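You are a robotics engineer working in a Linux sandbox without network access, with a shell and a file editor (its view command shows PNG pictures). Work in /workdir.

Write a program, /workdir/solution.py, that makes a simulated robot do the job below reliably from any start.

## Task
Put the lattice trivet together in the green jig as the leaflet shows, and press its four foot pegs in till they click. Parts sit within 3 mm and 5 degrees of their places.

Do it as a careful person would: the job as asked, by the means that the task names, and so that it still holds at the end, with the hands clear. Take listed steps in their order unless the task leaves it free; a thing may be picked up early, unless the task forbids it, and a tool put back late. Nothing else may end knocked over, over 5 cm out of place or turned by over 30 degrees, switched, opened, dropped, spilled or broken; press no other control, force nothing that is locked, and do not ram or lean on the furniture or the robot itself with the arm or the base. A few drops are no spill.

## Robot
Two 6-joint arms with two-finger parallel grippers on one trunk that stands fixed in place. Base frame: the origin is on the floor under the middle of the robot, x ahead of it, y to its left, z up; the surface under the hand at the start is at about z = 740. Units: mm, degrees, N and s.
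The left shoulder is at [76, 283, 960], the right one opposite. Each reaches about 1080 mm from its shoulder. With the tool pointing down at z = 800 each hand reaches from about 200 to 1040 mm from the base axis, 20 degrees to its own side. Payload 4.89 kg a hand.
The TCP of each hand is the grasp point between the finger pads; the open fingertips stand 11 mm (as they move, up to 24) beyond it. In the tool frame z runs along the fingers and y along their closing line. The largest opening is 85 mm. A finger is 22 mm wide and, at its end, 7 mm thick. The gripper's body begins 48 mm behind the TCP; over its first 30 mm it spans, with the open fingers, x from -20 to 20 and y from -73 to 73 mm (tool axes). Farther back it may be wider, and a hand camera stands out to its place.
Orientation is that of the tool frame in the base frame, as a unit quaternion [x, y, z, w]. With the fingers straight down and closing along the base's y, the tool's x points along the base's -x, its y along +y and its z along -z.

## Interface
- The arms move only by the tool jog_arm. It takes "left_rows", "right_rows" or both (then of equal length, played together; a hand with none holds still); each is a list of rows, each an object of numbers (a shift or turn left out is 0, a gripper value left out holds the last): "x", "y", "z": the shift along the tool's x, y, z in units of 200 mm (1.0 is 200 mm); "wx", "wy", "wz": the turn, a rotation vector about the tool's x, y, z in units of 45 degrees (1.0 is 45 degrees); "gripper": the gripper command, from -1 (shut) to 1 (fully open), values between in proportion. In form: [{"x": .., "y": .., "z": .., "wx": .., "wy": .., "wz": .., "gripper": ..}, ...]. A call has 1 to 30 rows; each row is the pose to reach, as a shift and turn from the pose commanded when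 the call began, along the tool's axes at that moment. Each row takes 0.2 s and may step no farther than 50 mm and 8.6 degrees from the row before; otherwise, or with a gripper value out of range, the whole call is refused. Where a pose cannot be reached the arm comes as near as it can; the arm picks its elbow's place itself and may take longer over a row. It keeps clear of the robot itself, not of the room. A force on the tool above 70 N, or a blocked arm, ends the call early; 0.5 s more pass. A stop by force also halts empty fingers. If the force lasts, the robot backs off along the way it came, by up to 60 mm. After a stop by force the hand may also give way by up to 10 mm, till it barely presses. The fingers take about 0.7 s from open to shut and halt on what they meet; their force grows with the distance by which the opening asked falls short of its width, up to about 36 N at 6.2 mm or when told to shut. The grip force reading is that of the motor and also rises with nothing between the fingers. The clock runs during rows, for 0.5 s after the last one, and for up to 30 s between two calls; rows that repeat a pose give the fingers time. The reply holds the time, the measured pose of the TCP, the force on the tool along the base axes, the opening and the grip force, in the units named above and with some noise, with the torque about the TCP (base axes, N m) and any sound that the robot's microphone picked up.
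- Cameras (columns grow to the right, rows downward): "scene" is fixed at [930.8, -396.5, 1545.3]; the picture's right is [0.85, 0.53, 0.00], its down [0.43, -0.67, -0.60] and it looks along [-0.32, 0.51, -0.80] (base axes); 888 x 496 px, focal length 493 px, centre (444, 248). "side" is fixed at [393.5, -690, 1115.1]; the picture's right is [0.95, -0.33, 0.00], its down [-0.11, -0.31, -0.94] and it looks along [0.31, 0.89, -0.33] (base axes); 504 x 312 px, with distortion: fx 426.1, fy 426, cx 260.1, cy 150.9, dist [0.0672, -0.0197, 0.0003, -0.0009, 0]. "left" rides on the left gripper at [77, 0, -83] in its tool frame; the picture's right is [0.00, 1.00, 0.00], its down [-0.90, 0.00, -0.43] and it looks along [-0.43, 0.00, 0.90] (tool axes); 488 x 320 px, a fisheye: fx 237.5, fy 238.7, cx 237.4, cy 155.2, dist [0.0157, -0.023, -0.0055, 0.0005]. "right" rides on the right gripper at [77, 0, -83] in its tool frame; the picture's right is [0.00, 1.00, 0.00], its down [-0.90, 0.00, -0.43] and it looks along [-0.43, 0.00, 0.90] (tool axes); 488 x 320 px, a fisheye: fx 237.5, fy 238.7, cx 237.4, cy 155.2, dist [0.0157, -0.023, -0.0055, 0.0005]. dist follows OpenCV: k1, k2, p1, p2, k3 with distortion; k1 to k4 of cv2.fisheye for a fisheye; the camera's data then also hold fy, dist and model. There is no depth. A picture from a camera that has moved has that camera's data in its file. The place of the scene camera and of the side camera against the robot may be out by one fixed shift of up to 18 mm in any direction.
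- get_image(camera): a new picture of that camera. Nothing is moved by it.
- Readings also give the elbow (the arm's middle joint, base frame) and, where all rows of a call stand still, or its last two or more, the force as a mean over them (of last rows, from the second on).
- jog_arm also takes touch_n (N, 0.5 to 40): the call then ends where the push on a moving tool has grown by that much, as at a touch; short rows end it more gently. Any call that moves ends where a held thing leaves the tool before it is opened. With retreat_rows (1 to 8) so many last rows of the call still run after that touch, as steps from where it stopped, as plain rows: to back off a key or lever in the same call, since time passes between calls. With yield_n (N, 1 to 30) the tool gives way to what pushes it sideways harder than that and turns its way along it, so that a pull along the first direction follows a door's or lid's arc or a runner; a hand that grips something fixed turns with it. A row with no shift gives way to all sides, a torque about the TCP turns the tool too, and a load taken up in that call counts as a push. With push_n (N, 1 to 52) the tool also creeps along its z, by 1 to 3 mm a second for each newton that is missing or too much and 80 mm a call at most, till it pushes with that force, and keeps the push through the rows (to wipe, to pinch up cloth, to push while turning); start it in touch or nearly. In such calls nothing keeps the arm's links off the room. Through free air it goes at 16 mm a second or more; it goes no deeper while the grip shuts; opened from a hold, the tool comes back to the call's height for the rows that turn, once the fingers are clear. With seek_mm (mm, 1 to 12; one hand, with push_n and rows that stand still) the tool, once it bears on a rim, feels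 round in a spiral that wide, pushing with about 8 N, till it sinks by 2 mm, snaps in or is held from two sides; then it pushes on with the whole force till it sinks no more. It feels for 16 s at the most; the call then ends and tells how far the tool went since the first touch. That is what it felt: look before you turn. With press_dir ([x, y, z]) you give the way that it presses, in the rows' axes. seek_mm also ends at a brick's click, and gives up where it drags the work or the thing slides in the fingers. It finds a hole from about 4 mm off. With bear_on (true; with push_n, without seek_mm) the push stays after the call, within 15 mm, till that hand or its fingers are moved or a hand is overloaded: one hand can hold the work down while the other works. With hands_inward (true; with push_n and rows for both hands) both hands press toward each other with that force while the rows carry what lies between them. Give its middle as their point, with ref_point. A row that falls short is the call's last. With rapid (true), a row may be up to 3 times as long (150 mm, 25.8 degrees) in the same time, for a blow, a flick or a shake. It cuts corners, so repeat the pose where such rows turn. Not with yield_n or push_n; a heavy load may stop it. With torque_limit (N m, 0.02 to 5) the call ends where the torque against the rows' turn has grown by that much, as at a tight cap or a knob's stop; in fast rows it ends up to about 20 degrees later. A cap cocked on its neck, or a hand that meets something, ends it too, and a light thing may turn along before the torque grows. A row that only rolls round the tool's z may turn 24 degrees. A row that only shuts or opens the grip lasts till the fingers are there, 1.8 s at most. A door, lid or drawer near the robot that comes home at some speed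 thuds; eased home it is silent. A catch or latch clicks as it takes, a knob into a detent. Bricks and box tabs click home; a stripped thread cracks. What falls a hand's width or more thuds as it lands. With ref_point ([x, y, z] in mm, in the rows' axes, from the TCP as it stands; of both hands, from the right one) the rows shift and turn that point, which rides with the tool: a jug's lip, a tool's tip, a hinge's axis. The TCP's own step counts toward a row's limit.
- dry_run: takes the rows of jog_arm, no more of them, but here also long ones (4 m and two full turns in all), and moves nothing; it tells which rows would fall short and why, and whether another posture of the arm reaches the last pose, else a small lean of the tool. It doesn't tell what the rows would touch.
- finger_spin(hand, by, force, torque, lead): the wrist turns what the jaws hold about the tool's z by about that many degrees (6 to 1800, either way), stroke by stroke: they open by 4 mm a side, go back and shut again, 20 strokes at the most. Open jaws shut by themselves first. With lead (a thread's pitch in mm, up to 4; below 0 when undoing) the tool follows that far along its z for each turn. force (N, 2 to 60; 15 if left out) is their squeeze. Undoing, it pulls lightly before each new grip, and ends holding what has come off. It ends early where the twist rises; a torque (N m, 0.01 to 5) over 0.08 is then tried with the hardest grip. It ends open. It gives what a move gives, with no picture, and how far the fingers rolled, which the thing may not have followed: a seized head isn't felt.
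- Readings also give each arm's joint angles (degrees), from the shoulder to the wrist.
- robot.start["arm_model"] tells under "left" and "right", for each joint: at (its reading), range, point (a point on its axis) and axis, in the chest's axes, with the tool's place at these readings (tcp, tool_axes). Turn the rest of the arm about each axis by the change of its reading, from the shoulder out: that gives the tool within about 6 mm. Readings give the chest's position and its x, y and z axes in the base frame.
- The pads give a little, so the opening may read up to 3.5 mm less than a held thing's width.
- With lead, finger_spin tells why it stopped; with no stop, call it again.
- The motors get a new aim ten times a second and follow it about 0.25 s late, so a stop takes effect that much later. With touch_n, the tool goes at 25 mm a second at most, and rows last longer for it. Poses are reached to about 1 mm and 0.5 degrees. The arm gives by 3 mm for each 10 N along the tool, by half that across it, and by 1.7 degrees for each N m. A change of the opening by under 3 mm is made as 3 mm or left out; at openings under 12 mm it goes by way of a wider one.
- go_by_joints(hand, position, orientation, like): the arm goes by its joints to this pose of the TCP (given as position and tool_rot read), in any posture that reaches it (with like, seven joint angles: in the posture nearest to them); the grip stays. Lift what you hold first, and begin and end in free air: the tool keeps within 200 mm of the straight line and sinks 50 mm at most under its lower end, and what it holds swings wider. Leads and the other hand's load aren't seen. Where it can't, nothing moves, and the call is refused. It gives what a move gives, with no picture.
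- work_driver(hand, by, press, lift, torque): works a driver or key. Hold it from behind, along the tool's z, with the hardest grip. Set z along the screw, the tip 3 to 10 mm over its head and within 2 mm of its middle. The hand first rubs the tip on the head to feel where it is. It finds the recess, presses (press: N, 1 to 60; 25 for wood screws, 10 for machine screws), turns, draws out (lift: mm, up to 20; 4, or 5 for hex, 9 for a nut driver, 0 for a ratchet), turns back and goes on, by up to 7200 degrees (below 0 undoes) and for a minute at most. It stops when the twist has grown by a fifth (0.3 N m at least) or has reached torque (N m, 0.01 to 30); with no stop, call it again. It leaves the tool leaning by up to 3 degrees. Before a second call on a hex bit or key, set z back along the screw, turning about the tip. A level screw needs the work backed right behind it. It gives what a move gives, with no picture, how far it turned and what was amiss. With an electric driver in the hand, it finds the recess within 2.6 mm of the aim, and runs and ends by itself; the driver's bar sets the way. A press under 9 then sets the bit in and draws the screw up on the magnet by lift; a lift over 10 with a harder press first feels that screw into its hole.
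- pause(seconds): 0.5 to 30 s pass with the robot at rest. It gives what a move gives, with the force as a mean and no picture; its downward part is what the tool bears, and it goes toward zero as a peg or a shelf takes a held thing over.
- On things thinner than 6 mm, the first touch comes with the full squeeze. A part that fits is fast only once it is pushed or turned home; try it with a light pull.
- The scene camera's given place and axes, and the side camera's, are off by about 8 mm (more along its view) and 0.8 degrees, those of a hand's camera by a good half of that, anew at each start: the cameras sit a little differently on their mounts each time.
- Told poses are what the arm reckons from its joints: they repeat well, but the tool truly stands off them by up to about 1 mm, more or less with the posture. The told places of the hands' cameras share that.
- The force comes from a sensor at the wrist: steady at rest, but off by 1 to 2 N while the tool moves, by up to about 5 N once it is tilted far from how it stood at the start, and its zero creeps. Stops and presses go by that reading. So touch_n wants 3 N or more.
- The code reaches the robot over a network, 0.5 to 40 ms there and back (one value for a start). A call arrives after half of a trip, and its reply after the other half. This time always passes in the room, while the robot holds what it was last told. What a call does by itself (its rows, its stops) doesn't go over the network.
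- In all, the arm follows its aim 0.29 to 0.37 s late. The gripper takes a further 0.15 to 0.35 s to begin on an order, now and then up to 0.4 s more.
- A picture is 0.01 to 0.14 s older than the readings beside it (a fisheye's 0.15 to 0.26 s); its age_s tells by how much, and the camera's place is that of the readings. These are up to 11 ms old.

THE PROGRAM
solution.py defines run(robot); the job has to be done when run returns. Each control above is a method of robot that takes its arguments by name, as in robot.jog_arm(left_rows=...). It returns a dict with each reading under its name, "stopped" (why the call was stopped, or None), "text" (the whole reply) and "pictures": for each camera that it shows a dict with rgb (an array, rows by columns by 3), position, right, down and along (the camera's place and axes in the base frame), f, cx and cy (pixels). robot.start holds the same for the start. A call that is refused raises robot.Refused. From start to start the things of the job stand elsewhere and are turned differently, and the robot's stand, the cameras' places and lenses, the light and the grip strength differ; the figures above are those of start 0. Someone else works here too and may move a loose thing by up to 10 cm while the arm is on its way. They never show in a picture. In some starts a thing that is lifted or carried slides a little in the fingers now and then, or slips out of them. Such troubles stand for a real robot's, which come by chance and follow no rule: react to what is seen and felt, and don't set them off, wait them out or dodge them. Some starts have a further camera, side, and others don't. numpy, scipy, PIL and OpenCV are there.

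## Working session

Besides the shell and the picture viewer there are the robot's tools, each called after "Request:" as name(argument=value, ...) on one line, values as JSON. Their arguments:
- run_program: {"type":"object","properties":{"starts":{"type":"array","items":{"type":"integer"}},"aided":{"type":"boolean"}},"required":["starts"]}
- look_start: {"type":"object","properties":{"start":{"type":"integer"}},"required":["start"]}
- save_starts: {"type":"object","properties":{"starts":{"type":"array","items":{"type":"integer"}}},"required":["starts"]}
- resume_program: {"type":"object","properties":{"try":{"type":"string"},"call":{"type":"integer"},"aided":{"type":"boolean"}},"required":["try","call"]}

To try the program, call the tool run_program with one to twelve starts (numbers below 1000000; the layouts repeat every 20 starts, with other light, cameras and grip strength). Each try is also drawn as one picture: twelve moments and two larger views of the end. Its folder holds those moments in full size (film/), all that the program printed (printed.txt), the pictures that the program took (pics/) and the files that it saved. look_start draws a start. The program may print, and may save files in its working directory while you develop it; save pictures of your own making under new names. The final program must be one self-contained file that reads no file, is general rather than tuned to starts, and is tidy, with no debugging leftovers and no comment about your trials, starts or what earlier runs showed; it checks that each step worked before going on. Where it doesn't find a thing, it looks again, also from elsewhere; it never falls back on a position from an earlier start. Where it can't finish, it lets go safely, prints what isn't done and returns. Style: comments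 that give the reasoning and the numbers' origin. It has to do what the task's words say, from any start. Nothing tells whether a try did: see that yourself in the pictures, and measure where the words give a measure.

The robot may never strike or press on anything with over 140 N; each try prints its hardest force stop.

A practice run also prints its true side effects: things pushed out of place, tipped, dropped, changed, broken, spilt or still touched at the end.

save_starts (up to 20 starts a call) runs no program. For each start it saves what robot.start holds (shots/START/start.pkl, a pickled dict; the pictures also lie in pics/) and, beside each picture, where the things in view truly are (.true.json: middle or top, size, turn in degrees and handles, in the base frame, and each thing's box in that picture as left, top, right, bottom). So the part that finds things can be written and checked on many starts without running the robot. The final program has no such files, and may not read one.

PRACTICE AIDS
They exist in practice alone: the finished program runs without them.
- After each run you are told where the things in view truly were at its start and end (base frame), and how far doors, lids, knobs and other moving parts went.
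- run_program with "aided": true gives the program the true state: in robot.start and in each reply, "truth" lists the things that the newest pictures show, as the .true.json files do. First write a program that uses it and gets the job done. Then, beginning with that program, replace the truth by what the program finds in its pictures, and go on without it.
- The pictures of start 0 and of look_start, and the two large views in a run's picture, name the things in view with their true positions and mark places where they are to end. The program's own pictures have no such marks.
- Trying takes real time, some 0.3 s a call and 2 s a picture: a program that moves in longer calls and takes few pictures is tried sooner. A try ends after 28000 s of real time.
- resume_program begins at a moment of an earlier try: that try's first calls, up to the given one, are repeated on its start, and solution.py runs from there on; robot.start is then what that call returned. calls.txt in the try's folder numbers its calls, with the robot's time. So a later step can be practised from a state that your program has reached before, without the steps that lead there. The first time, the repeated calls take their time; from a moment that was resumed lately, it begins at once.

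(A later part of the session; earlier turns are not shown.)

```bash
cd /workdir; cat src/a_model.py src/b_vision.py
```

```text
"""Put the lattice trivet together in its jig and press the four foot pegs in.

The leaflet's order: drilled walnut slats into the outer grooves, notches up;
plain walnut slats into the inner ones; plain maple slats across the inner
notches, notches down; drilled maple slats across the outer ones; a peg into
each corner.

The parts fit with about 0.5 mm to spare on a side, less than the arms and the
cameras are true to. So the program keeps a model of the kit, draws it as a
hand camera should see it, and shifts each part until its edges lie on those in
the picture. A held part and its place are measured in the same picture, where
the camera's error cancels. Touch then tells whether the part went in.

Units are mm, degrees and N.
"""
import copy
import functools
import itertools

import cv2
import numpy as np
from scipy.optimize import least_squares
from scipy.spatial.transform import Rotation


# ------------------------------------------------------------------ geometry

def turn(x=0.0, y=0.0, z=0.0):
    """The matrix of a rotation vector."""
    return cv2.Rodrigues(np.radians([x, y, z]))[0]


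def turn_of(matrix):
    """The rotation vector of a matrix."""
    return Rotation.from_matrix(matrix).as_rotvec(degrees=True)


def wrap(angle, period=360):
    return (angle + period / 2) % period - period / 2


class Pose:
    """A frame: a @ b chains two, and calling one maps points out of it."""

    def __init__(self, p=(0, 0, 0), R=np.eye(3)):
        self.p, self.R = np.array(p, float), np.array(R, float)

    def __matmul__(self, other):
        return Pose(self(other.p), self.R @ other.R)

    def __call__(self, points):
        return np.asarray(points, float) @ self.R.T + self.p

    def inv(self):
        return Pose(-self.R.T @ self.p, self.R.T)

    def vector(self):
        return np.r_[self.p, turn_of(self.R)]

    def nudged(self, vector):
        """Shifted and turned along its own axes."""
        return self @ Pose(vector[:3], turn(*vector[3:]))

    def turned(self, x=0.0, y=0.0, z=0.0):
        return self @ Pose(R=turn(x, y, z))

    def raised(self, dz):
        return Pose(self.p + (0, 0, dz), self.R)

    def yaw(self):
        return np.degrees(np.arctan2(self.R[1, 0], self.R[0, 0]))

    def levelled(self, z):
        """Upright, with the same heading, at height z."""
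        return Pose((*self.p[:2], z), turn(z=self.yaw()))


DOWN = np.diag([-1.0, 1.0, -1.0])       # fingers down, camera toward the robot


def attitude(yaw=0.0, lean=0.0, roll=0.0):
    """A tool's orientation. A lean above 0 lowers the camera's side."""
    return turn(z=yaw) @ turn(roll, -lean) @ DOWN


def angles_of(R):
    """The yaw, lean and roll that `attitude` takes to give R."""
    q = Rotation.from_matrix(R @ DOWN).as_quat()
    yaw = wrap(2 * np.degrees(np.arctan2(q[2], q[3])))
    tilt = turn_of(turn(z=-yaw) @ R @ DOWN)
    return np.array([yaw, -tilt[1], tilt[0]])


def between(a, b, shares):
    """Tool poses from a to b. The yaw never passes 180, where the wrist ends."""
    first, last = angles_of(a.R), angles_of(b.R)
    return [Pose(a.p + t * (b.p - a.p), attitude(*(first + t * (last - first))))
            for t in shares]


def grid(*axes):
    return np.array(list(itertools.product(*axes)), float)


# ------------------------------------------------------------------- the kit
# Sizes are those of the kit's parts, measured in close pictures of them.

LINES = np.array([-69.0, -23.0, 23.0, 69.0])    # grooves and notches, 46 apart
LENGTH, WIDTH, HEIGHT = 180.0, 18.0, 20.0       # a slat
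NOTCH, HOLE = 19.2, 4.5                         # notch's width, hole's radius
JIG, JIG_HEIGHT = 197.6, 13.0
GROOVE_LENGTH, GROOVE_WIDTH, GROOVE_DEPTH = 181.0, 18.9, 4.7
HEAD, HEAD_HEIGHT = 8.0, 13.0                   # a peg's head: radius, height
STEM, STEM_LENGTH = 4.0, 16.0
BOARD_X, BOARD_Y = (-118, 202), (-390, 390)     # the kit's board, from the jig
BOARD_HEIGHT, RACK_HEIGHT = 19.0, 14.0
RACKED = 22.5                                   # a racked peg's head over the board
TABLE = 740.0                                   # roughly; the task gives it

# Places in the jig's frame, whose origin is the middle of its top. A slat's
# origin is its middle, with x along it; a peg's is the middle of its head.
SLAT_Z = HEIGHT / 2 - GROOVE_DEPTH
PEG_Z = SLAT_Z + HEIGHT / 2 + HEAD_HEIGHT / 2
STEPS = (
    [('walnut', abs(x) > 46, Pose((x, 0, SLAT_Z), turn(z=90))) for x in LINES[[0, 3, 1, 2]]]
    + [('maple', abs(y) > 46, Pose((0, y, SLAT_Z))) for y in LINES[[2, 1, 3, 0]]]
    + [('peg', False, Pose((x, y, PEG_Z))) for y in LINES[[0, 3]] for x in LINES[[3, 0]]])

# The colour of a top face, and how bright a side face is beside it.
COLOURS = {'board': ((165, 138, 102), 0.6), 'jig': ((80, 122, 96), 0.3),
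           'walnut': ((72, 48, 42), 0.5), 'maple': ((240, 232, 205), 0.58),
           'peg': ((130, 84, 38), 1.0), 'rack': ((195, 168, 120), 0.55),
           'hand': ((25, 25, 25), 1.0)}


class Solid:
    """A box, or the upright cylinder in it. Edges near a `masked` one aren't used."""

    def __init__(self, x, y, z, cylinder=False, masked=False, holes=()):
        self.lo, self.hi = np.sort([x, y, z], axis=1).T.astype(float)
        self.cylinder, self.masked, self.holes = cylinder, masked, holes
        self.corners = grid(x, y, z)
        self.points = grid(*np.linspace(self.lo, self.hi, 4).T)


def both(half):
    return -half, half


def lands(length, cut):
    """What is left of a length between four cuts."""
    edges = np.ravel([LINES - cut / 2, LINES + cut / 2], 'F')
    return np.r_[-length / 2, edges, length / 2].reshape(-1, 2)


@functools.lru_cache(None)
def shape(stuff, drilled):
    if stuff == 'jig':
        whole, top = both(JIG / 2), (-GROOVE_DEPTH, 0)
        solids = [Solid(whole, whole, (-JIG_HEIGHT, -GROOVE_DEPTH))]
        solids += [Solid(x, y, top)
                   for x, y in itertools.product(lands(GROOVE_LENGTH, GROOVE_WIDTH), repeat=2)]
        for side in both(1):
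            rim = side * GROOVE_LENGTH / 2, side * JIG / 2
            solids += [Solid(whole, rim, top), Solid(rim, whole, top)]
            # The jig has 1.2 mm of play between four battens, so they say nothing of its place.
            batten, low = (side * 100, side * 112), (-JIG_HEIGHT, -5)
            solids += [Solid(batten, both(70), low, masked=True),
                       Solid(both(70), batten, low, masked=True)]
        return solids
    if stuff == 'board':                        # in the jig's frame
        return [Solid(BOARD_X, BOARD_Y, (-JIG_HEIGHT - BOARD_HEIGHT, -JIG_HEIGHT))]
    if stuff == 'rack':                         # the piece of it round one peg
        return [Solid(both(12), both(25), (-RACK_HEIGHT, 0))]
    if stuff == 'peg':                          # both its ends are bevelled by 1 mm
        top, tip = HEAD_HEIGHT / 2, -HEAD_HEIGHT / 2 - STEM_LENGTH
        return [Solid(both(r), both(r), z, cylinder=True) for r, z in (
            (HEAD - 1, (top - 1, top)), (HEAD, (-top, top - 1)),
            (STEM, (tip + 1, -top)), (STEM - 1, (tip, tip + 1)))]
    notched = HEIGHT / 2 if stuff == 'walnut' else -HEIGHT / 2
    spine = Solid(both(LENGTH / 2), both(WIDTH / 2), (-notched, 0),
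                  holes=LINES[[0, 3]] if drilled else ())
    return [spine] + [Solid(x, both(WIDTH / 2), (0, notched)) for x in lands(LENGTH, NOTCH)]


class Part:
    """A thing of the model. `place` is its pose in the jig, once it is seated."""

    def __init__(self, stuff, pose, drilled=False):
        self.stuff, self.pose, self.drilled, self.place = stuff, pose, drilled, None

    @property
    def solids(self):
        return shape(self.stuff, self.drilled)

    @property
    def name(self):
        return name_of(self.stuff, self.drilled)

    def outline(self):
        """Points round the part, in its own frame, no more than 10 mm apart."""
        if self.stuff != 'peg':
            return grid(np.linspace(*both(LENGTH / 2), 19), both(WIDTH / 2), both(HEIGHT / 2))
        ring = np.array([turn(z=a)[:, 0] for a in range(0, 360, 30)])
        top = HEAD_HEIGHT / 2
        return np.vstack([ring * r + (0, 0, z)
                          for r, z in ((HEAD, top), (HEAD, -top), (STEM, -top - STEM_LENGTH))])


def name_of(stuff, drilled):
    if stuff == 'peg':
        return 'foot peg'
    return f"{'drilled' if drilled else 'plain'} {stuff} slat"


# ------------------------------------------------------------------ the hand

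FINGER, FINGER_THICKNESS = 22.0, 7.5


def tip_of(gap):
    """How far the fingertips stand beyond the TCP: they swing back as they open."""
    return float(np.interp(gap, [20, 45, 65, 85], [24, 22.5, 18, 11]))


class Hand:
    """The gripper as its own camera sees it, with a margin."""

    stuff = 'hand'

    def __init__(self, pose, gap):
        self.pose, tip, half = pose, tip_of(gap), gap / 2
        self.solids = [Solid(both(30), both(45), (-90, -48), masked=True)]
        for x, y, z in ((11, (half, half + 7.5), (tip - 38, tip)),
                        (9, (half + 5, half + 16), (tip - 40, tip - 8)),
                        (14, (half + 1, half + 30), (tip - 55, tip - 33)),
                        (20, (half * 0.6, half + 20), (-70, tip - 50)),
                        (14, (half + 15, half * 0.4 + 58), (-70, tip - 45))):
            self.solids += [Solid(both(x), side * np.array(y), z, masked=True) for side in both(1)]


@functools.lru_cache(None)
def hand_points(gap):
    """Where the hand would touch something first, in the tool's frame."""
    tip, half = tip_of(gap), gap / 2
    across = np.linspace(*both(FINGER / 2), 5)
    pads = half, half + FINGER_THICKNESS
    one_side = np.vstack([
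        grid(across, pads, (tip, tip - 10, tip - 20)),
        grid(across, [half + 15], [tip - 25]),                      # finger's back
        grid((-14, 0, 14), [half + 30], [tip - 42]),                # its joint
        grid((-20, 0, 20), [half * 0.3 + 60], (-60, -80)),          # the knuckle
        grid((-38, 0, 38), (0, 38), (-95, -150)),                   # the body
        grid((-58,), (0, 20), (-83,)),                              # the box on its back
        [(x, y, z) for x, z in ((77, -79), (99, -90)) for y in (0, 14)]])       # the camera
    return np.vstack([one_side, one_side * (1, -1, 1)])


# -------------------------------------------------------------------- seeing

MASKED, NOBODY = 62, 63         # owners of a drawn pixel that are no part's index


class View:
    """One picture and the camera that took it."""

    ray_tables = {}

    def __init__(self, picture):
        self.rgb = np.asarray(picture['rgb'], np.float32)
        u, _, vt = np.linalg.svd(np.array([picture[k] for k in ('right', 'down', 'along')], float).T)
        self.pose = Pose(picture['position'], u @ vt)
        self.focal = np.array([picture['f'], picture.get('fy', picture['f'])])
        self.centre = np.array([picture['cx'], picture['cy']])
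        # The lens, as a table of the picture's radius for each angle off its axis.
        k = np.r_[picture.get('dist', []), np.zeros(5)]
        self.angles = a = np.radians(np.linspace(0, 75, 1500))
        if picture.get('model') == 'fisheye':
            radii = a * np.polyval(np.r_[k[3::-1], 1], a * a)
        else:
            radii = np.tan(a) * np.polyval([k[4], k[1], k[0], 1], np.tan(a) ** 2)
        self.radii = np.maximum.accumulate(radii)
        # Four jittered rays a pixel, so that drawn edges move by less than a pixel.
        lens = self.rgb.shape, *self.focal, *self.centre, *k
        if lens not in self.ray_tables:
            h, w = self.rgb.shape[:2]
            uv = np.dstack(np.meshgrid(np.arange(2 * w), np.arange(2 * h))) / 2 - 0.25
            uv += np.random.default_rng(0).uniform(-0.25, 0.25, uv.shape)
            self.ray_tables[lens] = self.rays(uv).astype(np.float32)
        self.fine_rays = self.ray_tables[lens]
        self.hand = []

    def project(self, points):
        q = (np.asarray(points, float) - self.pose.p) @ self.pose.R
        r = np.maximum(np.hypot(q[..., 0], q[..., 1]), 1e-9)
        radius = np.interp(np.arctan2(r, q[..., 2]), self.angles, self.radii, right=10)
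        return q[..., :2] * (radius / r)[..., None] * self.focal + self.centre

    def rays(self, uv):
        m = (uv - self.centre) / self.focal
        r = np.maximum(np.linalg.norm(m, axis=-1), 1e-9)
        a = np.interp(r, self.radii, self.angles)
        return np.concatenate([m * (np.sin(a) / r)[..., None], np.cos(a)[..., None]], -1)

    def lit(self):
        """The pixels inside the lens's image circle, which is dark from 57 degrees on."""
        return self.fine_rays[::2, ::2, 2] > np.cos(np.radians(55))

    def window(self, points, margin):
        """The part of the view round these points, or None where they are outside it."""
        uv, size = self.project(points), self.rgb.shape[1::-1]
        u0, v0 = np.clip(uv.min(0) - margin, 0, size).astype(int)
        u1, v1 = np.clip(uv.max(0) + margin, 0, size).astype(int)
        if min(u1 - u0, v1 - v0) < margin:
            return None
        cut = copy.copy(self)
        cut.rgb, cut.centre = self.rgb[v0:v1, u0:u1], self.centre - (u0, v0)
        cut.fine_rays = self.fine_rays[2 * v0:2 * v1, 2 * u0:2 * u1]
        return cut


def sample(image, uv, outside=None):
    uv = uv.astype(np.float32)
    border = cv2.BORDER_REPLICATE if outside is None else cv2.BORDER_CONSTANT
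    return cv2.remap(image, uv[..., 0], uv[..., 1], cv2.INTER_LINEAR,
                     borderMode=border, borderValue=[outside or 0] * 3)


def hit(solid, eye, rays):
    """Where rays enter a solid: how far, whether at all, and through which axis's face."""
    with np.errstate(divide='ignore', invalid='ignore'):
        slabs = [(np.float32(lo - e) / d, np.float32(hi - e) / d)
                 for lo, hi, e, d in zip(solid.lo, solid.hi, eye, rays)]
        near, far = [np.minimum(*t) for t in slabs], [np.maximum(*t) for t in slabs]
        if solid.cylinder:
            a, b = rays[0] ** 2 + rays[1] ** 2, eye[0] * rays[0] + eye[1] * rays[1]
            root = np.sqrt(b * b - a * (eye[0] ** 2 + eye[1] ** 2 - solid.hi[0] ** 2))
            near[0] = near[1] = (-b - root) / a
            far[0] = far[1] = (-b + root) / a
        t = np.maximum(np.maximum(near[0], near[1]), near[2])
        met = (t < np.minimum(np.minimum(far[0], far[1]), far[2])) & (t > 0)
    return t, met, np.where(t == near[2], 2, np.where(t == near[1], 1, 0))


def draw(view, parts):
    """The model as this view should show it; at twice the size, its depth and owners."""
    h, w = view.fine_rays.shape[:2]
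    depth, owner = np.full((h, w), 2000, np.float32), np.full((h, w), NOBODY, np.int32)
    colour = np.tile(np.float32(COLOURS['board'][0]), (h, w, 1))
    for index, part in enumerate(parts + view.hand):
        camera = part.pose.inv() @ view.pose
        eye = camera.p.astype(np.float32)
        tint, side = COLOURS[part.stuff]
        uv = view.project(part.pose([solid.points for solid in part.solids])) * 2
        starts = np.clip(uv.min(1) - 8, 0, (w, h)).astype(int)
        ends = np.clip(uv.max(1) + 8, 0, (w, h)).astype(int)
        for solid, (u0, v0), (u1, v1) in zip(part.solids, starts, ends):
            if u0 >= u1 or v0 >= v1:
                continue
            area = np.s_[v0:v1, u0:u1]
            rays = cv2.split(cv2.transform(view.fine_rays[area], camera.R))
            t, met, axis = hit(solid, eye, rays)
            met &= t < depth[area]
            t, axis = t[met], axis[met]
            shade = (side + (1 - side) * np.abs(part.pose.R[2]))[axis]
            for x in solid.holes:
                off = np.hypot(eye[0] + t * rays[0][met] - x, eye[1] + t * rays[1][met])
                shade[(axis == 2) & (off < HOLE)] = 0.2
            depth[area][met], colour[area][met] = t, shade[:, None] * tint
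            owner[area][met] = MASKED if solid.masked else index
    return cv2.resize(colour, None, fx=0.5, fy=0.5, interpolation=cv2.INTER_AREA), depth, owner


def usable(view, owner):
    """Pixels that are in the image circle and 4 px clear of the hand and the battens."""
    masked = (owner[::2, ::2] == MASKED).astype(np.uint8)
    return view.lit() & (cv2.dilate(masked, np.ones((9, 9))) == 0)


def points_of(parts):
    return np.vstack([part.pose(solid.points) for part in parts for solid in part.solids])


def match_edges(view, wanted, others, reach):
    """Find the drawn edges of the wanted parts in the picture, within `reach` pixels.

    Gives the number of edge points, and for those found: the point in the room,
    the edge's normal, where it is seen, and which of its sides is the brighter.
    """
    view = view.window(points_of(wanted), reach + 14)
    if view is None:
        return 0, None
    drawn, depth, owner = draw(view, wanted + others)
    drawn = cv2.GaussianBlur(drawn, None, 0.9)              # about the lens's blur
    # An edge belongs to the nearest thing beside it. Depth and owner go into one number for that.
    nearest = cv2.erode((np.round(depth * 20) * 64 + owner).astype(np.float32), np.ones((5, 5)))
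    distance, whose = np.divmod(nearest[::2, ::2].astype(np.int64), 64)
    gx, gy = cv2.Sobel(drawn, -1, 1, 0) / 8, cv2.Sobel(drawn, -1, 0, 1) / 8
    xx, yy, xy = [cv2.blur(g.sum(2), (5, 5)) for g in (gx * gx, gy * gy, gx * gy)]
    power = np.sqrt((gx * gx + gy * gy).sum(2))
    no_corner = np.hypot(xx - yy, 2 * xy) > 0.75 * (xx + yy)
    edge = (power > 6) & no_corner & usable(view, owner) & (whose < len(wanted))
    v, u = np.add(np.nonzero(edge[5:-5, 5:-5]), 5)
    if not len(u):
        return 0, None
    angle = np.arctan2(2 * xy[v, u], xx[v, u] - yy[v, u]) / 2
    uv, normal = np.c_[u, v].astype(float), np.c_[np.cos(angle), np.sin(angle)]
    crest = sample(power, uv[:, None] + normal[:, None] * [[-1], [0], [1]]).argmax(1) == 1
    if not crest.any():
        return 0, None
    u, v, uv, normal = u[crest], v[crest], uv[crest], normal[crest]

    def slopes(image, count):
        """The colour's slope across each edge, in half-pixel steps."""
        line = uv[:, None] + normal[:, None] * (np.arange(-count - 1, count + 2) / 2)[:, None]
        along = normal[:, None, ::-1] * (1, -1)
        profile = sum(sample(image, line + step * along) for step in (-1, 0, 1)) / 3
        return profile[:, 2:] - profile[:, :-2]

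    # Slide the drawn slope, dimmed to the light at that spot, along the one that is seen.
    half, steps = 6, 2 * reach
    light = cv2.GaussianBlur(view.rgb.sum(2), None, 7) / cv2.GaussianBlur(drawn.sum(2), None, 7)
    model = slopes(drawn, half) * light[v, u, None, None].clip(0.15, 2)
    seen = np.lib.stride_tricks.sliding_window_view(slopes(view.rgb, half + steps), 2 * half + 1, 1)
    taper = np.hanning(2 * half + 3)[1:-1, None].astype(np.float32)
    overlap = np.einsum('nscw,nwc->ns', seen, model * taper)
    size = np.sqrt((model * model * taper).sum((1, 2)))[:, None] + 1e-6
    energy = np.einsum('nscw,w->ns', seen * seen, taper[:, 0])
    likeness = overlap / size / np.sqrt(energy + (0.15 * size) ** 2)
    rank = likeness * (overlap / size ** 2).clip(1e-3, 1) ** 0.25       # faint edges count less
    best, each = rank[:, 1:-1].argmax(1) + 1, np.arange(len(uv))
    before, peak, after = (rank[each, best + step] for step in (-1, 0, 1))
    fine = np.clip((before - after) / np.minimum(2 * (before - 2 * peak + after), -1e-9), -1, 1)
    found = (likeness[each, best] > 0.6) & (peak >= before) & (peak >= after)
    points = view.pose(view.rays(uv) * distance[v, u, None] / 20)
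    goal = uv + normal * ((best - steps + fine) / 2)[:, None]
    brighter = np.tanh(model[:, half].sum(1) / 10)
    return len(uv), (view, points[found], normal[found], goal[found], brighter[found])


def fit(views, scene, part, sigma, reaches, riders=(), axes=None):
    """Move a part, and those riding on it, until their edges lie on the pictures'.

    `sigma` says how far it may be off now: three shifts and three turns along its
    own axes, or along `axes`. Gives the share of the edge points that end within 0.8 px.
    """
    wanted = [part, *riders]
    others = [other for other in scene if other not in wanted]
    start = part.pose if axes is None else Pose(part.pose.p, axes)
    seats = [start.inv() @ each.pose for each in wanted]
    # The seventh unknown is how far bright bleeds into dark, in pixels.
    sigma, x = np.r_[np.maximum(sigma, 1e-3), 0.3], np.zeros(7)
    for reach in reaches:
        counts, matches = zip(*[match_edges(view, wanted, others, reach) for view in views])
        edges = [(view, start.nudged(x[:6]).inv()(points), *rest)
                 for view, points, *rest in filter(None, matches)]
        if sum(len(edge[1]) for edge in edges) < 8:
            return 0.0

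        def misses(x):
            pose = start.nudged(x[:6])
            return np.concatenate([((view.project(pose(points)) - goal) * normal).sum(1) - x[6] * brighter
                                   for view, points, normal, goal, brighter in edges])

        for scale in reach / np.array([2, 4, 6, 6]):        # ever stricter with strays
            miss = misses(x)
            slope = np.array([(misses(x + step) - miss) / 0.01 for step in np.eye(7) * 0.01])
            weight = 1 / (1 + (miss / scale) ** 2) / 1.5 ** 2       # 1.5 px: neighbours err alike
            x -= np.linalg.solve(slope * weight @ slope.T + np.diag(sigma ** -2),
                                 slope @ (weight * miss) + x / sigma ** 2)
        for each, seat in zip(wanted, seats):
            each.pose = start.nudged(x[:6]) @ seat
    return float((np.abs(misses(x)) < 0.8).sum() / sum(counts))


def looks_like(rgb, stuff):
    """From -1 (surely not) to 1, for each pixel.

    Colours are compared with the board's, as logarithms of ratios, which shadows
    change little. Each limit lies midway between the kit's materials and is
    divided by their spread.
    """
    log = np.log(cv2.GaussianBlur(rgb, None, 0.8) + 1) - np.log(np.float32(COLOURS['board'][0]))
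    light = log[..., 1]
    red, blue = log[..., 0] - light, log[..., 2] - light
    tests = {'jig': ((-0.25 - red) / 0.08, (0.33 - blue) / 0.08, (light + 1.8) / 0.3),
             'walnut': ((red + 0.4 * blue - 0.06) / 0.04, (-0.4 - light) / 0.2),
             'maple': ((blue - red - 0.19) / 0.06, (red + 0.36) / 0.05, light / 0.15),
             'peg': ((0.45 * light - blue - 0.13) / 0.1, (red - 0.07) / 0.04)}[stuff]
    return np.clip(np.min(tests, axis=0), -1, 1)


def unexplained(view, scene, stuff):
    """Like `looks_like`, but 0 where the view is blocked or the model has that stuff."""
    drawn, _, owner = draw(view, scene)
    theirs = np.isin(owner[::2, ::2], [i for i, part in enumerate(scene) if part.stuff == stuff])
    known = cv2.dilate(theirs.astype(np.uint8), np.ones((5, 5))) > 0
    seen = looks_like(view.rgb, stuff)
    return np.where(known, np.minimum(seen, 0), seen) * usable(view, owner)


def spots(views, scene, stuff, levels, middle, half, floor=None):
    """Where the views show something of that stuff and size which the model lacks.

    The views are laid onto level planes, where they agree only at the thing's own
    height, and searched with its footprint. Things look larger on lower planes, so
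    with a `floor` those too low to lie on it are left out. Gives the scores (1 is a perfect
    match) and poses of its top face, best first.
    """
    size, rim, yaws, cell = {'jig': ((JIG, JIG), 20, range(-45, 45, 3), 4.0),
                             'peg': ((12, 12), 10, (0,), 2.0)}.get(
        stuff, ((LENGTH, WIDTH), 10, range(-90, 90, 3), 2.0))
    x, y = np.meshgrid(*[np.arange(m - h, m + h, cell) for m, h in zip(middle, half)])
    maps = [unexplained(view, scene, stuff).astype(np.float32) for view in views]
    span = np.ceil((np.hypot(*size) / 2 + rim) / cell)
    near = np.dstack(np.meshgrid(*[np.arange(-span, span + 1) * cell] * 2))
    best, where = np.full(x.shape, -1.0), np.zeros((*x.shape, 2))
    for z in levels:
        plane = np.dstack([x, y, np.full_like(x, z)])
        laid = [sample(m, view.project(plane), outside=0) for m, view in zip(maps, views)]
        possible = floor is None or floor(plane) < z - 0.7 * size[1]
        plan = np.sum(laid, axis=0) / np.maximum(np.count_nonzero(laid, axis=0), 1)
        for yaw in yaws:
            beyond = (np.abs(near @ turn(z=yaw)[:2, :2]) - np.divide(size, 2)).max(2)
            inside, round_it = beyond <= 0, (beyond > 3) & (beyond <= 3 + rim)
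            kernel = (2 * inside / inside.sum() - round_it / round_it.sum()) / 3
            score = cv2.filter2D(plan.astype(np.float32), -1, kernel, borderType=cv2.BORDER_CONSTANT)
            better = (score > best) & possible
            best[better], where[better] = score[better], (z, yaw)
    found = []
    while len(found) < 8 and best.max() > 0.1:
        at = np.unravel_index(best.argmax(), best.shape)
        pose = Pose((x[at], y[at], where[at][0]), turn(z=where[at][1]))
        found.append((best[at], pose))
        local = pose.inv()(np.dstack([x, y, np.zeros_like(x)]))[..., :2]
        best[(np.abs(local) < np.add(size, (0, 4)) * 0.75 + 6).all(2)] = -1
    return found


def agreement(views, scene, part):
    """How much of the part's colour the pictures show where it is drawn, less how much they don't.

    Gives that and its drawn area, in square mm a view.
    """
    others = [other for other in scene if other is not part]
    total = area = 0.0
    for view in views:
        view = view.window(points_of([part]), 10)
        if view is not None:
            drawn, depth, owner = draw(view, [part] + others)
            mine = cv2.resize((owner == 0) * depth ** 2, None, fx=0.5, fy=0.5, interpolation=cv2.INTER_AREA)
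            weight = mine / view.focal.prod() * usable(view, owner) * looks_like(drawn, part.stuff).clip(0)
            total += (weight * looks_like(view.rgb, part.stuff)).sum()
            area += weight.sum()
    return total / len(views), area / len(views)


def hole_contrast(views, scene, slat):
    """How much darker the slat is where its holes would be than round them, as a logarithm.

    None where no view shows those spots.
    """
    others = [other for other in scene if other is not slat]
    face = 0 if slat.stuff == 'walnut' else HEIGHT / 2      # a walnut's holes are in its notches
    ring = np.array([turn(z=a)[:, 0] for a in range(0, 360, 15)])
    discs = np.array([np.vstack([ring * r for r in radii]) for radii in ((1.5, 3), (6.2, 7.5))])
    contrasts, weights = [], []
    for view, x in itertools.product(views, LINES[[0, 3]]):
        points = slat.pose(discs + (x, 0, face))
        cut = view.window(points.reshape(-1, 3), 8)
        if cut is None:
            continue
        _, depth, owner = draw(cut, [slat] + others)
        uv, distance = cut.project(points), np.linalg.norm(points - cut.pose.p, axis=2)
        clear = (sample(usable(cut, owner).astype(np.float32), uv, outside=0) > 0.9) & (
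            np.abs(sample(depth, uv * 2 + 0.5) - distance) < 2)
        if clear.mean(1).min() > 0.5:
            inner, outer = (np.log(row[ok] + 2).mean() for row, ok in zip(sample(cut.rgb.mean(2), uv), clear))
            contrasts.append(outer - inner)
            weights.append(distance.mean() ** -4)           # near views resolve it much better
    return float(np.average(contrasts, weights=weights)) if contrasts else None




def fit_best(views, scene, part, guesses, sigma, reaches, axes=None):
    """Fit a part from each guess (a weight and a pose), keep the best, and give its support."""
    results = []
    for weight, part.pose in guesses:
        support = fit(views, scene, part, sigma, reaches, axes=axes)
        shown, drawn = agreement(views, scene, part)
        results.append((weight * support * np.sqrt(shown + 2 * drawn), support, part.pose))
    _, support, part.pose = max(results, key=lambda result: result[0])
    return support
```

```bash
cd /workdir; cat src/c_arm.py src/d_plan.py
```

```text
# -------------------------------------------------------------------- moving

RELEASED = 28       # an opening that lets go of a slat or a peg
CLEARANCE = 10      # under a carried part: enough if it sags, and only a short fall


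class Trouble(Exception):
    """A step failed in a way that another try may mend."""


class Arm:
    """One arm with its gripper and camera. `load` is the part it holds, at `held` in its frame."""

    def __init__(self, robot, side):
        self.robot, self.side, self.sign = robot, side, 1 if side == 'left' else -1
        self.read(robot.start)
        self.load = self.held = self.plumb = None
        self.clicked = False
        self.camera = self.pose.inv() @ View(robot.start['pictures'][side]).pose
        self.gain = np.ones(3)          # the camera's white balance
        self.level = None               # the height of the jig's top, as this arm reckons it
        # Rows count from the commanded pose, which is never told, and the joints stick
        # about 0.5 mm off it. So it is reckoned here, and corrected by a running mean.
        self.aim, self.readings = self.pose, np.ones(6)
        model = robot.start['arm_model'][side]
        chest = Pose(robot.start['chest position'], np.transpose(robot.start['chest axes']))
        real = [i for i, axis in enumerate(model['axis']) if np.any(axis)]
        self.home, self.ranges = np.array(model['at'])[real], np.array(model['range'])[real]
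        self.axes = np.array(model['axis'])[real] @ chest.R.T
        self.pivots = chest(model['point'])[real]
        self.home_tool = chest @ Pose(model['tcp'], np.transpose(model['tool_axes']))

    def read(self, reply):
        self.pose = Pose(reply[self.side + '_position'],
                         Rotation.from_quat(reply[self.side + '_tool_rot']).as_matrix())
        self.gap = reply[self.side + '_finger_gap']
        self.reply = reply  #DBG

    def reaches(self, goal):
        """Whether the arm gets there in its first posture, with room in every joint."""
        if abs(angles_of(goal.R)[0]) > 135:
            return False
        joints = self.home.astype(float)
        for aim in between(self.home_tool, goal, (0.25, 0.5, 0.75, 1, 1, 1, 1)):
            link, axes, pivots = Pose(), [], []
            for axis, pivot, angle in zip(self.axes, self.pivots, joints - self.home):
                axes.append(link.R @ axis)
                pivots.append(link(pivot))
                R = turn(*axis * angle)
                link = link @ Pose(pivot - R @ pivot, R)
            tool = link @ self.home_tool
            # Turns are weighed by the 300 mm from the wrist to the fingers.
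            miss = np.r_[aim.p - tool.p, 300 * np.radians(turn_of(aim.R @ tool.R.T))]
            slope = np.c_[np.cross(axes, tool.p - pivots), 300 * np.array(axes)]
            joints += np.degrees(np.linalg.solve(slope @ slope.T + 100 * np.eye(6), slope @ miss))
        room = np.minimum(joints - self.ranges[:, 0], self.ranges[:, 1] - joints)
        # A straight elbow (third joint) or a straight wrist (fifth) makes the arm sluggish.
        return (np.linalg.norm(miss) < 2 and room.min() > 6 and joints[2] > 22
                and 25 < abs(joints[4]) < 155)

    def play(self, poses, gap=None, touching=False, **options):
        """Go through these poses, one a row. Gives False where a touch ended that early."""
        for first in range(0, len(poses), 30):
            chunk = poses[first:first + 30]
            units = [200] * 3 + [45] * 3
            rows = [dict(zip(('x', 'y', 'z', 'wx', 'wy', 'wz'),
                             ((self.aim.inv() @ pose).vector() / units).tolist())) for pose in chunk]
            if gap is not None:
                rows[0]['gripper'] = gap / 42.5 - 1
            reply = self.robot.jog_arm(**{self.side + '_rows': rows}, **options)
            self.read(reply)
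            self.clicked |= 'snap' in str(reply.get('heard'))
            self.heard = reply.get('heard') or ''; self.heard and print('      heard', self.heard)  #DBG
            stopped = reply['stopped']
            self.reckon(chunk, stopped, touching, options)
            if self.load and (self.gap < 10 or 'left the tool' in (stopped or '')):
                name, self.load.pose = self.load.name, self.pose @ self.held
                self.load = None
                raise Trouble(f'the {name} slipped out of the fingers')
            if stopped and not options:
                raise Trouble(f'the arm was {stopped}')
            if stopped:
                return False
        return True

    def reckon(self, poses, stopped, touching, options):
        """Work out the commanded pose after a call."""
        if stopped and ('now the measured' in stopped or not options) or 'seek_mm' in options:
            self.aim, self.readings = self.pose, np.zeros(6)
        elif stopped or 'push_n' in options:                # those moves go straight down
            nearest = min(poses[::-1], key=lambda pose: np.linalg.norm(pose.p - self.pose.p))
            last = nearest if stopped else poses[-1]
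            self.aim, self.readings[2] = last.raised(self.pose.p[2] - last.p[2]), 0
        elif touching:
            self.aim = poses[-1]
        else:
            aim = poses[-1]
            off = np.r_[self.pose.p - aim.p, turn_of(self.pose.R @ aim.R.T)]
            self.readings = np.minimum(self.readings + 1, 8)
            self.readings[np.abs(off) > 2.5] = 1            # too far for sticking joints
            off /= self.readings
            self.aim = Pose(aim.p + off[:3], turn(*off[3:]) @ aim.R)

    def go(self, *goals, step=35.0, settle=1, **options):
        """Go straight from goal to goal, `step` mm and at most 7 degrees a row."""
        path = [self.aim]
        for goal in goals:
            far = np.linalg.norm(goal.p - path[-1].p) / step
            round_ = np.linalg.norm(angles_of(goal.R) - angles_of(path[-1].R)) / 7
            count = int(np.ceil(max(far, round_, 1)))
            path += between(path[-1], goal, np.arange(1, count + 1) / count)
        return self.play(path[1:] + path[-1:] * settle, **options)

    def feel(self, goal, force, step=1.5):
        """Creep toward a pose till the push has grown by `force`. Gives whether it did."""
        return not self.go(goal, step=step, settle=0, touching=True, touch_n=force)

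    def bear(self, force, wiggle=0):
        """Press straight down, at rest or going round a spiral that wide and back."""
        rows = [self.aim] * 3
        if wiggle:
            radii = wiggle * np.interp(np.arange(28), (0, 14, 20, 27), (0.3, 1, 1, 0))
            rows = [Pose(self.aim.p + turn(z=50 * i)[:, 0] * r, self.aim.R) for i, r in enumerate(radii)] + rows[:2]
        self.play(rows, push_n=force, press_dir=(-self.aim.R[2]).tolist())

    def grip(self, gap):
        self.play([self.aim], gap=gap, touching=True)

    def look(self):
        reply = self.robot.get_image(camera=self.side)
        view = View(reply['pictures'][self.side])
        view.pose = self.pose @ self.camera
        view.hand = [Hand(self.pose, self.gap)]
        view.truth = reply.get('truth'); view.picture = reply['pictures'][self.side]; view.gap = self.gap; view.keys = list(reply)  #DBG
        if self.load:
            self.load.pose = self.pose @ self.held
        return view


class Floor:
    """How high the model stands at each spot, in 1 mm cells, grown sideways by `margin`."""

    HALF = 700

    def __init__(self, jig, parts, margin=0):
        self.jig, self.board = jig.pose, jig.pose.p[2] - JIG_HEIGHT
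        self.corner = jig.pose.p[:2] - self.HALF
        self.map = np.full((2 * self.HALF,) * 2, self.board - BOARD_HEIGHT, np.float32)
        bodies = [part.pose(solid.corners) for part in parts for solid in part.solids]
        for body in sorted(bodies, key=lambda corners: corners[:, 2].max()):
            hull = cv2.convexHull(np.round(body[:, :2] - self.corner).astype(np.int32))
            cv2.fillConvexPoly(self.map, hull, float(body[:, 2].max()))
        self.map = cv2.dilate(self.map, np.ones((2 * margin + 1,) * 2, np.uint8))

    def __call__(self, points):
        cells = np.round(points[..., :2] - self.corner).astype(int).clip(0, 2 * self.HALF - 1)
        # The leaflet leans back behind the board: keep off it with a slope steeper than its own.
        behind = self.jig.inv()(points)[..., 0] - BOARD_X[1] - 18
        return np.maximum(self.map[cells[..., 1], cells[..., 0]], self.board - BOARD_HEIGHT + 2 * behind)

    def clearance(self, points):
        return (points[..., 2] - self(points)).min(-1)

    def bear(self, slat, pose):
        """The pose in which a slat let down here would lie: on its two highest supports."""
        points = slat.outline()
        heights = (self(pose(points)) - pose(points)[:, 2]).reshape(-1, 4).max(1)
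        x = points[::4, 0]
        slopes = (heights[x > 0] - heights[x < 0, None]) / (x[x > 0] - x[x < 0, None])
        middles = heights[x > 0] - slopes * x[x > 0]
        pitch = np.degrees(np.arctan(slopes.flat[middles.argmax()]))
        return Pose(pose.p, turn(*np.cross(pose.R[:, 0], (0, 0, pitch))) @ pose.R).raised(middles.max())

    def allows(self, tool):
        """Whether the wrist keeps from leaning out over the board's ends, where a wall may stand."""
        tip, wrist = np.abs(self.jig.inv()(tool([(0, 0, 0), (0, 0, -300)]))[:, 1])
        return wrist < max(tip, BOARD_Y[1]) + 30




# ------------------------------------------------------------------ planning

def tilt_of(pose):
    return np.degrees(np.arccos(np.clip(pose.R[2, 2], -1, 1)))


def roll_of(pose):
    """How far a slat is rolled about its length; 0 is the way up that it is used."""
    return np.degrees(np.arctan2(pose.R[2, 1], pose.R[2, 2]))


def slat_grasps(slat):
    roll = roll_of(slat.pose)
    # Meet a rolled slat part of the way, from the side that will right it.
    face = 0 if abs(roll) < 65 else 90 * round(roll / 90)
    square = turn(x=np.clip(roll - face, -20, 20) - roll)
    for spin, lean, along, depth in itertools.product(
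            (0, 180), (0, 10, -10, 20), (0, -12, 12, -24, 24, -46, 46, -58, 58), (2, 0, -2, -4)):
        yield abs(lean) / 5 + abs(along) / 4, Pose((along, 0, 0), square @ attitude(spin, lean)), depth


def peg_grasps(peg):
    if tilt_of(peg.pose) < 15:
        for spin, lean, depth in itertools.product(range(0, 360, 30), (0, 10, 20), (5, 3.5, 2, 0)):
            yield lean / 5, Pose(R=attitude(spin - peg.pose.yaw(), lean)), depth
        return
    # A fallen peg is taken by the pads' corner, with the hand leaning part way toward its axis.
    # Hand and peg then share the right angle between them, and neither meets the surface.
    up, axis = peg.pose.R[2], peg.pose.R[:, 2]
    for spin, lean, corner, depth in itertools.product(
            (0, 180), range(-180, 180, 10), (0, -6, 6), (5, 2, -1)):
        R = attitude(np.degrees(np.arctan2(up[1], up[0])) + spin, lean)
        camera_low = (peg.pose.R @ R)[2, 0] < 0
        yield abs(lean) / 10 + 3 * camera_low + abs(corner) / 6, Pose(R[:, 0] * corner, R), depth
    if abs(axis[2]) < 0.3:                  # lying along a wall, it has only its two ends free
        for spin, depth in itertools.product((90, -90), (4, 2)):
            R = peg.pose.R.T @ attitude(np.degrees(np.arctan2(axis[1], axis[0])) + spin)
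            yield 20, Pose((0, 0, -STEM_LENGTH / 2), R), depth


def grasps(part, yaw):
    """Tool poses in the part's frame that would hold it, the best first.

    `depth` is how far the fingertips reach past the grasped point. Deep, central and
    square is best, with little turning from `yaw`; leans are for what lies far away or askew.
    """
    ranked = []
    for cost, frame, depth in (peg_grasps if part.stuff == 'peg' else slat_grasps)(part):
        R = part.pose.R @ frame.R
        if R[2, 2] < -np.cos(np.radians(58)):       # any flatter and the hand's body touches
            grasp = frame @ Pose((0, 0, depth - tip_of(0)))
            turning = abs(angles_of(R)[0]) / 90 + abs(angles_of(R)[0] - yaw) / 400
            ranked.append((cost - depth + turning, grasp))
    return [grasp for _, grasp in sorted(ranked, key=lambda option: option[0])]


def width_of(part, held):
    """How wide the part is between the jaws."""
    return round(np.ptp(part.outline() @ held.R[1]))


def in_jaws(part, held):
    """How a part that lay at `held` in the tool's frame sits once the jaws have squared it."""
    across, axis = np.eye(3)[1], held.R[:, 2]
    if part.stuff == 'peg' and abs(axis[1]) < 0.7:
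        face = (across - axis * axis[1]) / np.sqrt(1 - axis[1] ** 2)
    else:
        face = max(np.r_[held.R.T, -held.R.T], key=lambda normal: normal[1])
    R = turn(*np.degrees(np.cross(face, across))) @ held.R
    spread = part.outline() @ R[1]
    return Pose((held.p[0], -(spread.max() + spread.min()) / 2, held.p[2]), R)


def resting(part, held, jig, side):
    """Orientations in which to let a part go, the best first, each with the one that it falls into.

    Let go within 28 degrees of lying on a face, a slat falls onto that face: its section
    tips only at about 40. A peg is laid with its head toward the arm's own side.
    """
    if part.stuff == 'peg':
        turns = [attitude(yaw, lean) @ held.R for yaw in range(-120, 121, 30) for lean in range(-55, 56, 5)]
        return [(R, R) for R in sorted(turns, key=lambda R: 4 * abs(R[2, 2]) - side * R[1, 2])[:20]]
    roll = roll_of(part.pose)
    face = 0 if abs(roll) < 135 else 90 * np.sign(roll)
    return [[jig.R @ turn(z=heading) @ turn(x=r) for r in (face + short * np.sign(roll), face)]
            for short in (0, 14, 28) for heading in (90, -90, 0, 180)]


class Planner:
    """Works out how to move one part through the model as it stands."""

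    def __init__(self, jig, scene, part):
        self.jig, self.part = jig.pose, part
        others = [other for other in scene if other is not part]
        self.floor, self.wide_floor = Floor(jig, others), Floor(jig, others, margin=4)

    def free(self, arm, tool, lift):
        return self.floor.allows(tool) and arm.reaches(tool) and arm.reaches(tool.raised(lift))

    def hand_clearance(self, tool, *gaps):
        return min(self.floor.clearance(tool(hand_points(gap))) for gap in gaps)

    def grasp(self, arms, place):
        """An arm, a grasp and an opening that bring the part to its place, or else to a better rest."""
        options = []
        for grasp in grasps(self.part, angles_of(arms[0].aim.R)[0]):
            tool, width = self.part.pose @ grasp, width_of(self.part, grasp.inv())
            # 9 mm of air on each side if there is room for it, else 4.
            for cramped, opening in enumerate((width + 18, width + 8)):
                swept = [self.hand_clearance(tool.nudged((x, 0, 0, 0, 0, 0)), width, opening + 2) for x in both(1)]
                if min(swept) > 1.5:
                    options.append((cramped, grasp, opening))
                    break
        options.sort(key=lambda option: option[0])
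        reached = []
        for (_, grasp, opening), arm in itertools.product(options, arms):
            held = in_jaws(self.part, grasp.inv())
            reached.append((arm, grasp, opening, held))
            if self.way_in(arm, held, place) and self.free(arm, self.part.pose @ grasp, 60):
                return arm, grasp, opening
        for arm, grasp, opening, held in reached:
            if self.free(arm, self.part.pose @ grasp, 60) and self.rest(arm, held):
                return arm, grasp, opening
        return None

    def way_in(self, arm, held, place):
        """The tool pose that puts the part, so held, into its place. None if there is none.

        A slat fits either way round, a peg in any. A peg only has to be well started:
        the fingertips press it the rest of the way.
        """
        peg, now = self.part.stuff == 'peg', angles_of((self.part.pose @ held.inv()).R)[0]
        options = []
        for spin in range(0, 360, 30 if peg else 180):
            tool = self.jig @ place.turned(z=spin) @ held.inv()
            if tool.R[2, 2] < -0.5:
                short, yaw = -self.hand_clearance(tool, WIDTH, RELEASED), angles_of(tool.R)[0]
                if short < (STEM_LENGTH - 6 if peg else -1):
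                    options.append((max(short, 0) + (abs(yaw) + 2 * abs(yaw - now)) / 90, tool))
        options.sort(key=lambda option: option[0])
        return next((tool for _, tool in options if self.free(arm, tool, 50)), None)

    def rest(self, arm, held):
        """A tool pose that lays the part on a free spot of the board, better than it lay. Or None.

        A slat on its side needs the hand rolled by 60 degrees. There is room for that only
        with the grasped end over the board's edge, which the search then finds.
        """
        part, floor, side = self.part, self.wide_floor, arm.sign
        places = self.jig(grid(range(*BOARD_X, 8), range(*BOARD_Y, 8), [-JIG_HEIGHT]))
        places = places[np.abs(floor(places) - floor.board) < 1]
        # Near the arm's own side there is the most freedom to take it again.
        handy = part.pose.p if part.stuff != 'peg' else self.jig((0, side * 200, 0))
        places = places[np.argsort(np.linalg.norm(places - handy, axis=1))]
        for R, flat in resting(part, held, self.jig, side):
            tool = Pose((0, 0, -(part.outline() @ R[2]).min()), R) @ held.inv()
            if tool.R[2, 2] > -0.4:
                continue
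            # Leave room for the fingers all round, and have the board bear its middle.
            ring = grid(*[(-18, 0, 18)] * 2, [0])
            room = (part.outline()[::3] @ flat.T)[:, None] + ring * (2 if part.stuff == 'peg' else 1)
            spots = places[floor(places[:, None] + ring).min(1) > floor.board - 1]
            spots = spots[floor(spots[:, None] + room.reshape(-1, 3)).max(1) < floor.board + 1]
            hand = np.vstack([hand_points(gap) for gap in (WIDTH, width_of(part, held) + 18)])
            spots = spots[floor.clearance(spots[:, None] + tool(hand)) > 1]
            for spot in spots[::max(len(spots) // 8, 1)]:
                if self.free(arm, Pose(spot + tool.p, tool.R), 50):
                    return Pose(spot + tool.p, tool.R)
        return None

    def route(self, arm, goal):
        """Tool poses that carry the load to a goal, low over the model, so that a slip is a short fall.

        Of several curves, the one is taken that passes over the least. None if there is none.
        """
        points = np.vstack([arm.held(self.part.outline()), hand_points(WIDTH)])
        start, shares = arm.aim, np.linspace(0, 1, 61)
        turns = [pose.R for pose in between(start, goal, np.minimum(shares / 0.7, 1))]
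        body = points @ np.transpose(turns, (0, 2, 1))
        routes = []
        for bend in grid(*[range(-160, 161, 80)] * 2):
            line = np.zeros((len(shares), 3))
            line[:, :2] = start.p[:2] + shares[:, None] * (goal.p - start.p)[:2] + np.outer(2 * shares * (1 - shares), bend)
            line[:, 2] = CLEARANCE - self.wide_floor.clearance(body + line[:, None])
            fall = line[:, 2] + body[:, :, 2].min(1) - self.floor.board
            routes.append((np.linalg.norm(np.diff(line[:, :2], axis=0), axis=1) @ fall[1:].clip(CLEARANCE) ** 2, line))
        for _, line in sorted(routes, key=lambda route: route[0]):
            # Rise early and sink late, by 1 mm for each mm of the way.
            apart = np.linalg.norm(line[:, None, :2] - line[:, :2], axis=2)
            line[:, 2] = (line[:, 2] - (apart - 8).clip(0)).max(1)
            path = [Pose(p, R) for p, R in zip(line, turns)]
            if all(self.floor.allows(pose) and arm.reaches(pose) for pose in path[::10]):
                return path
        return None
```

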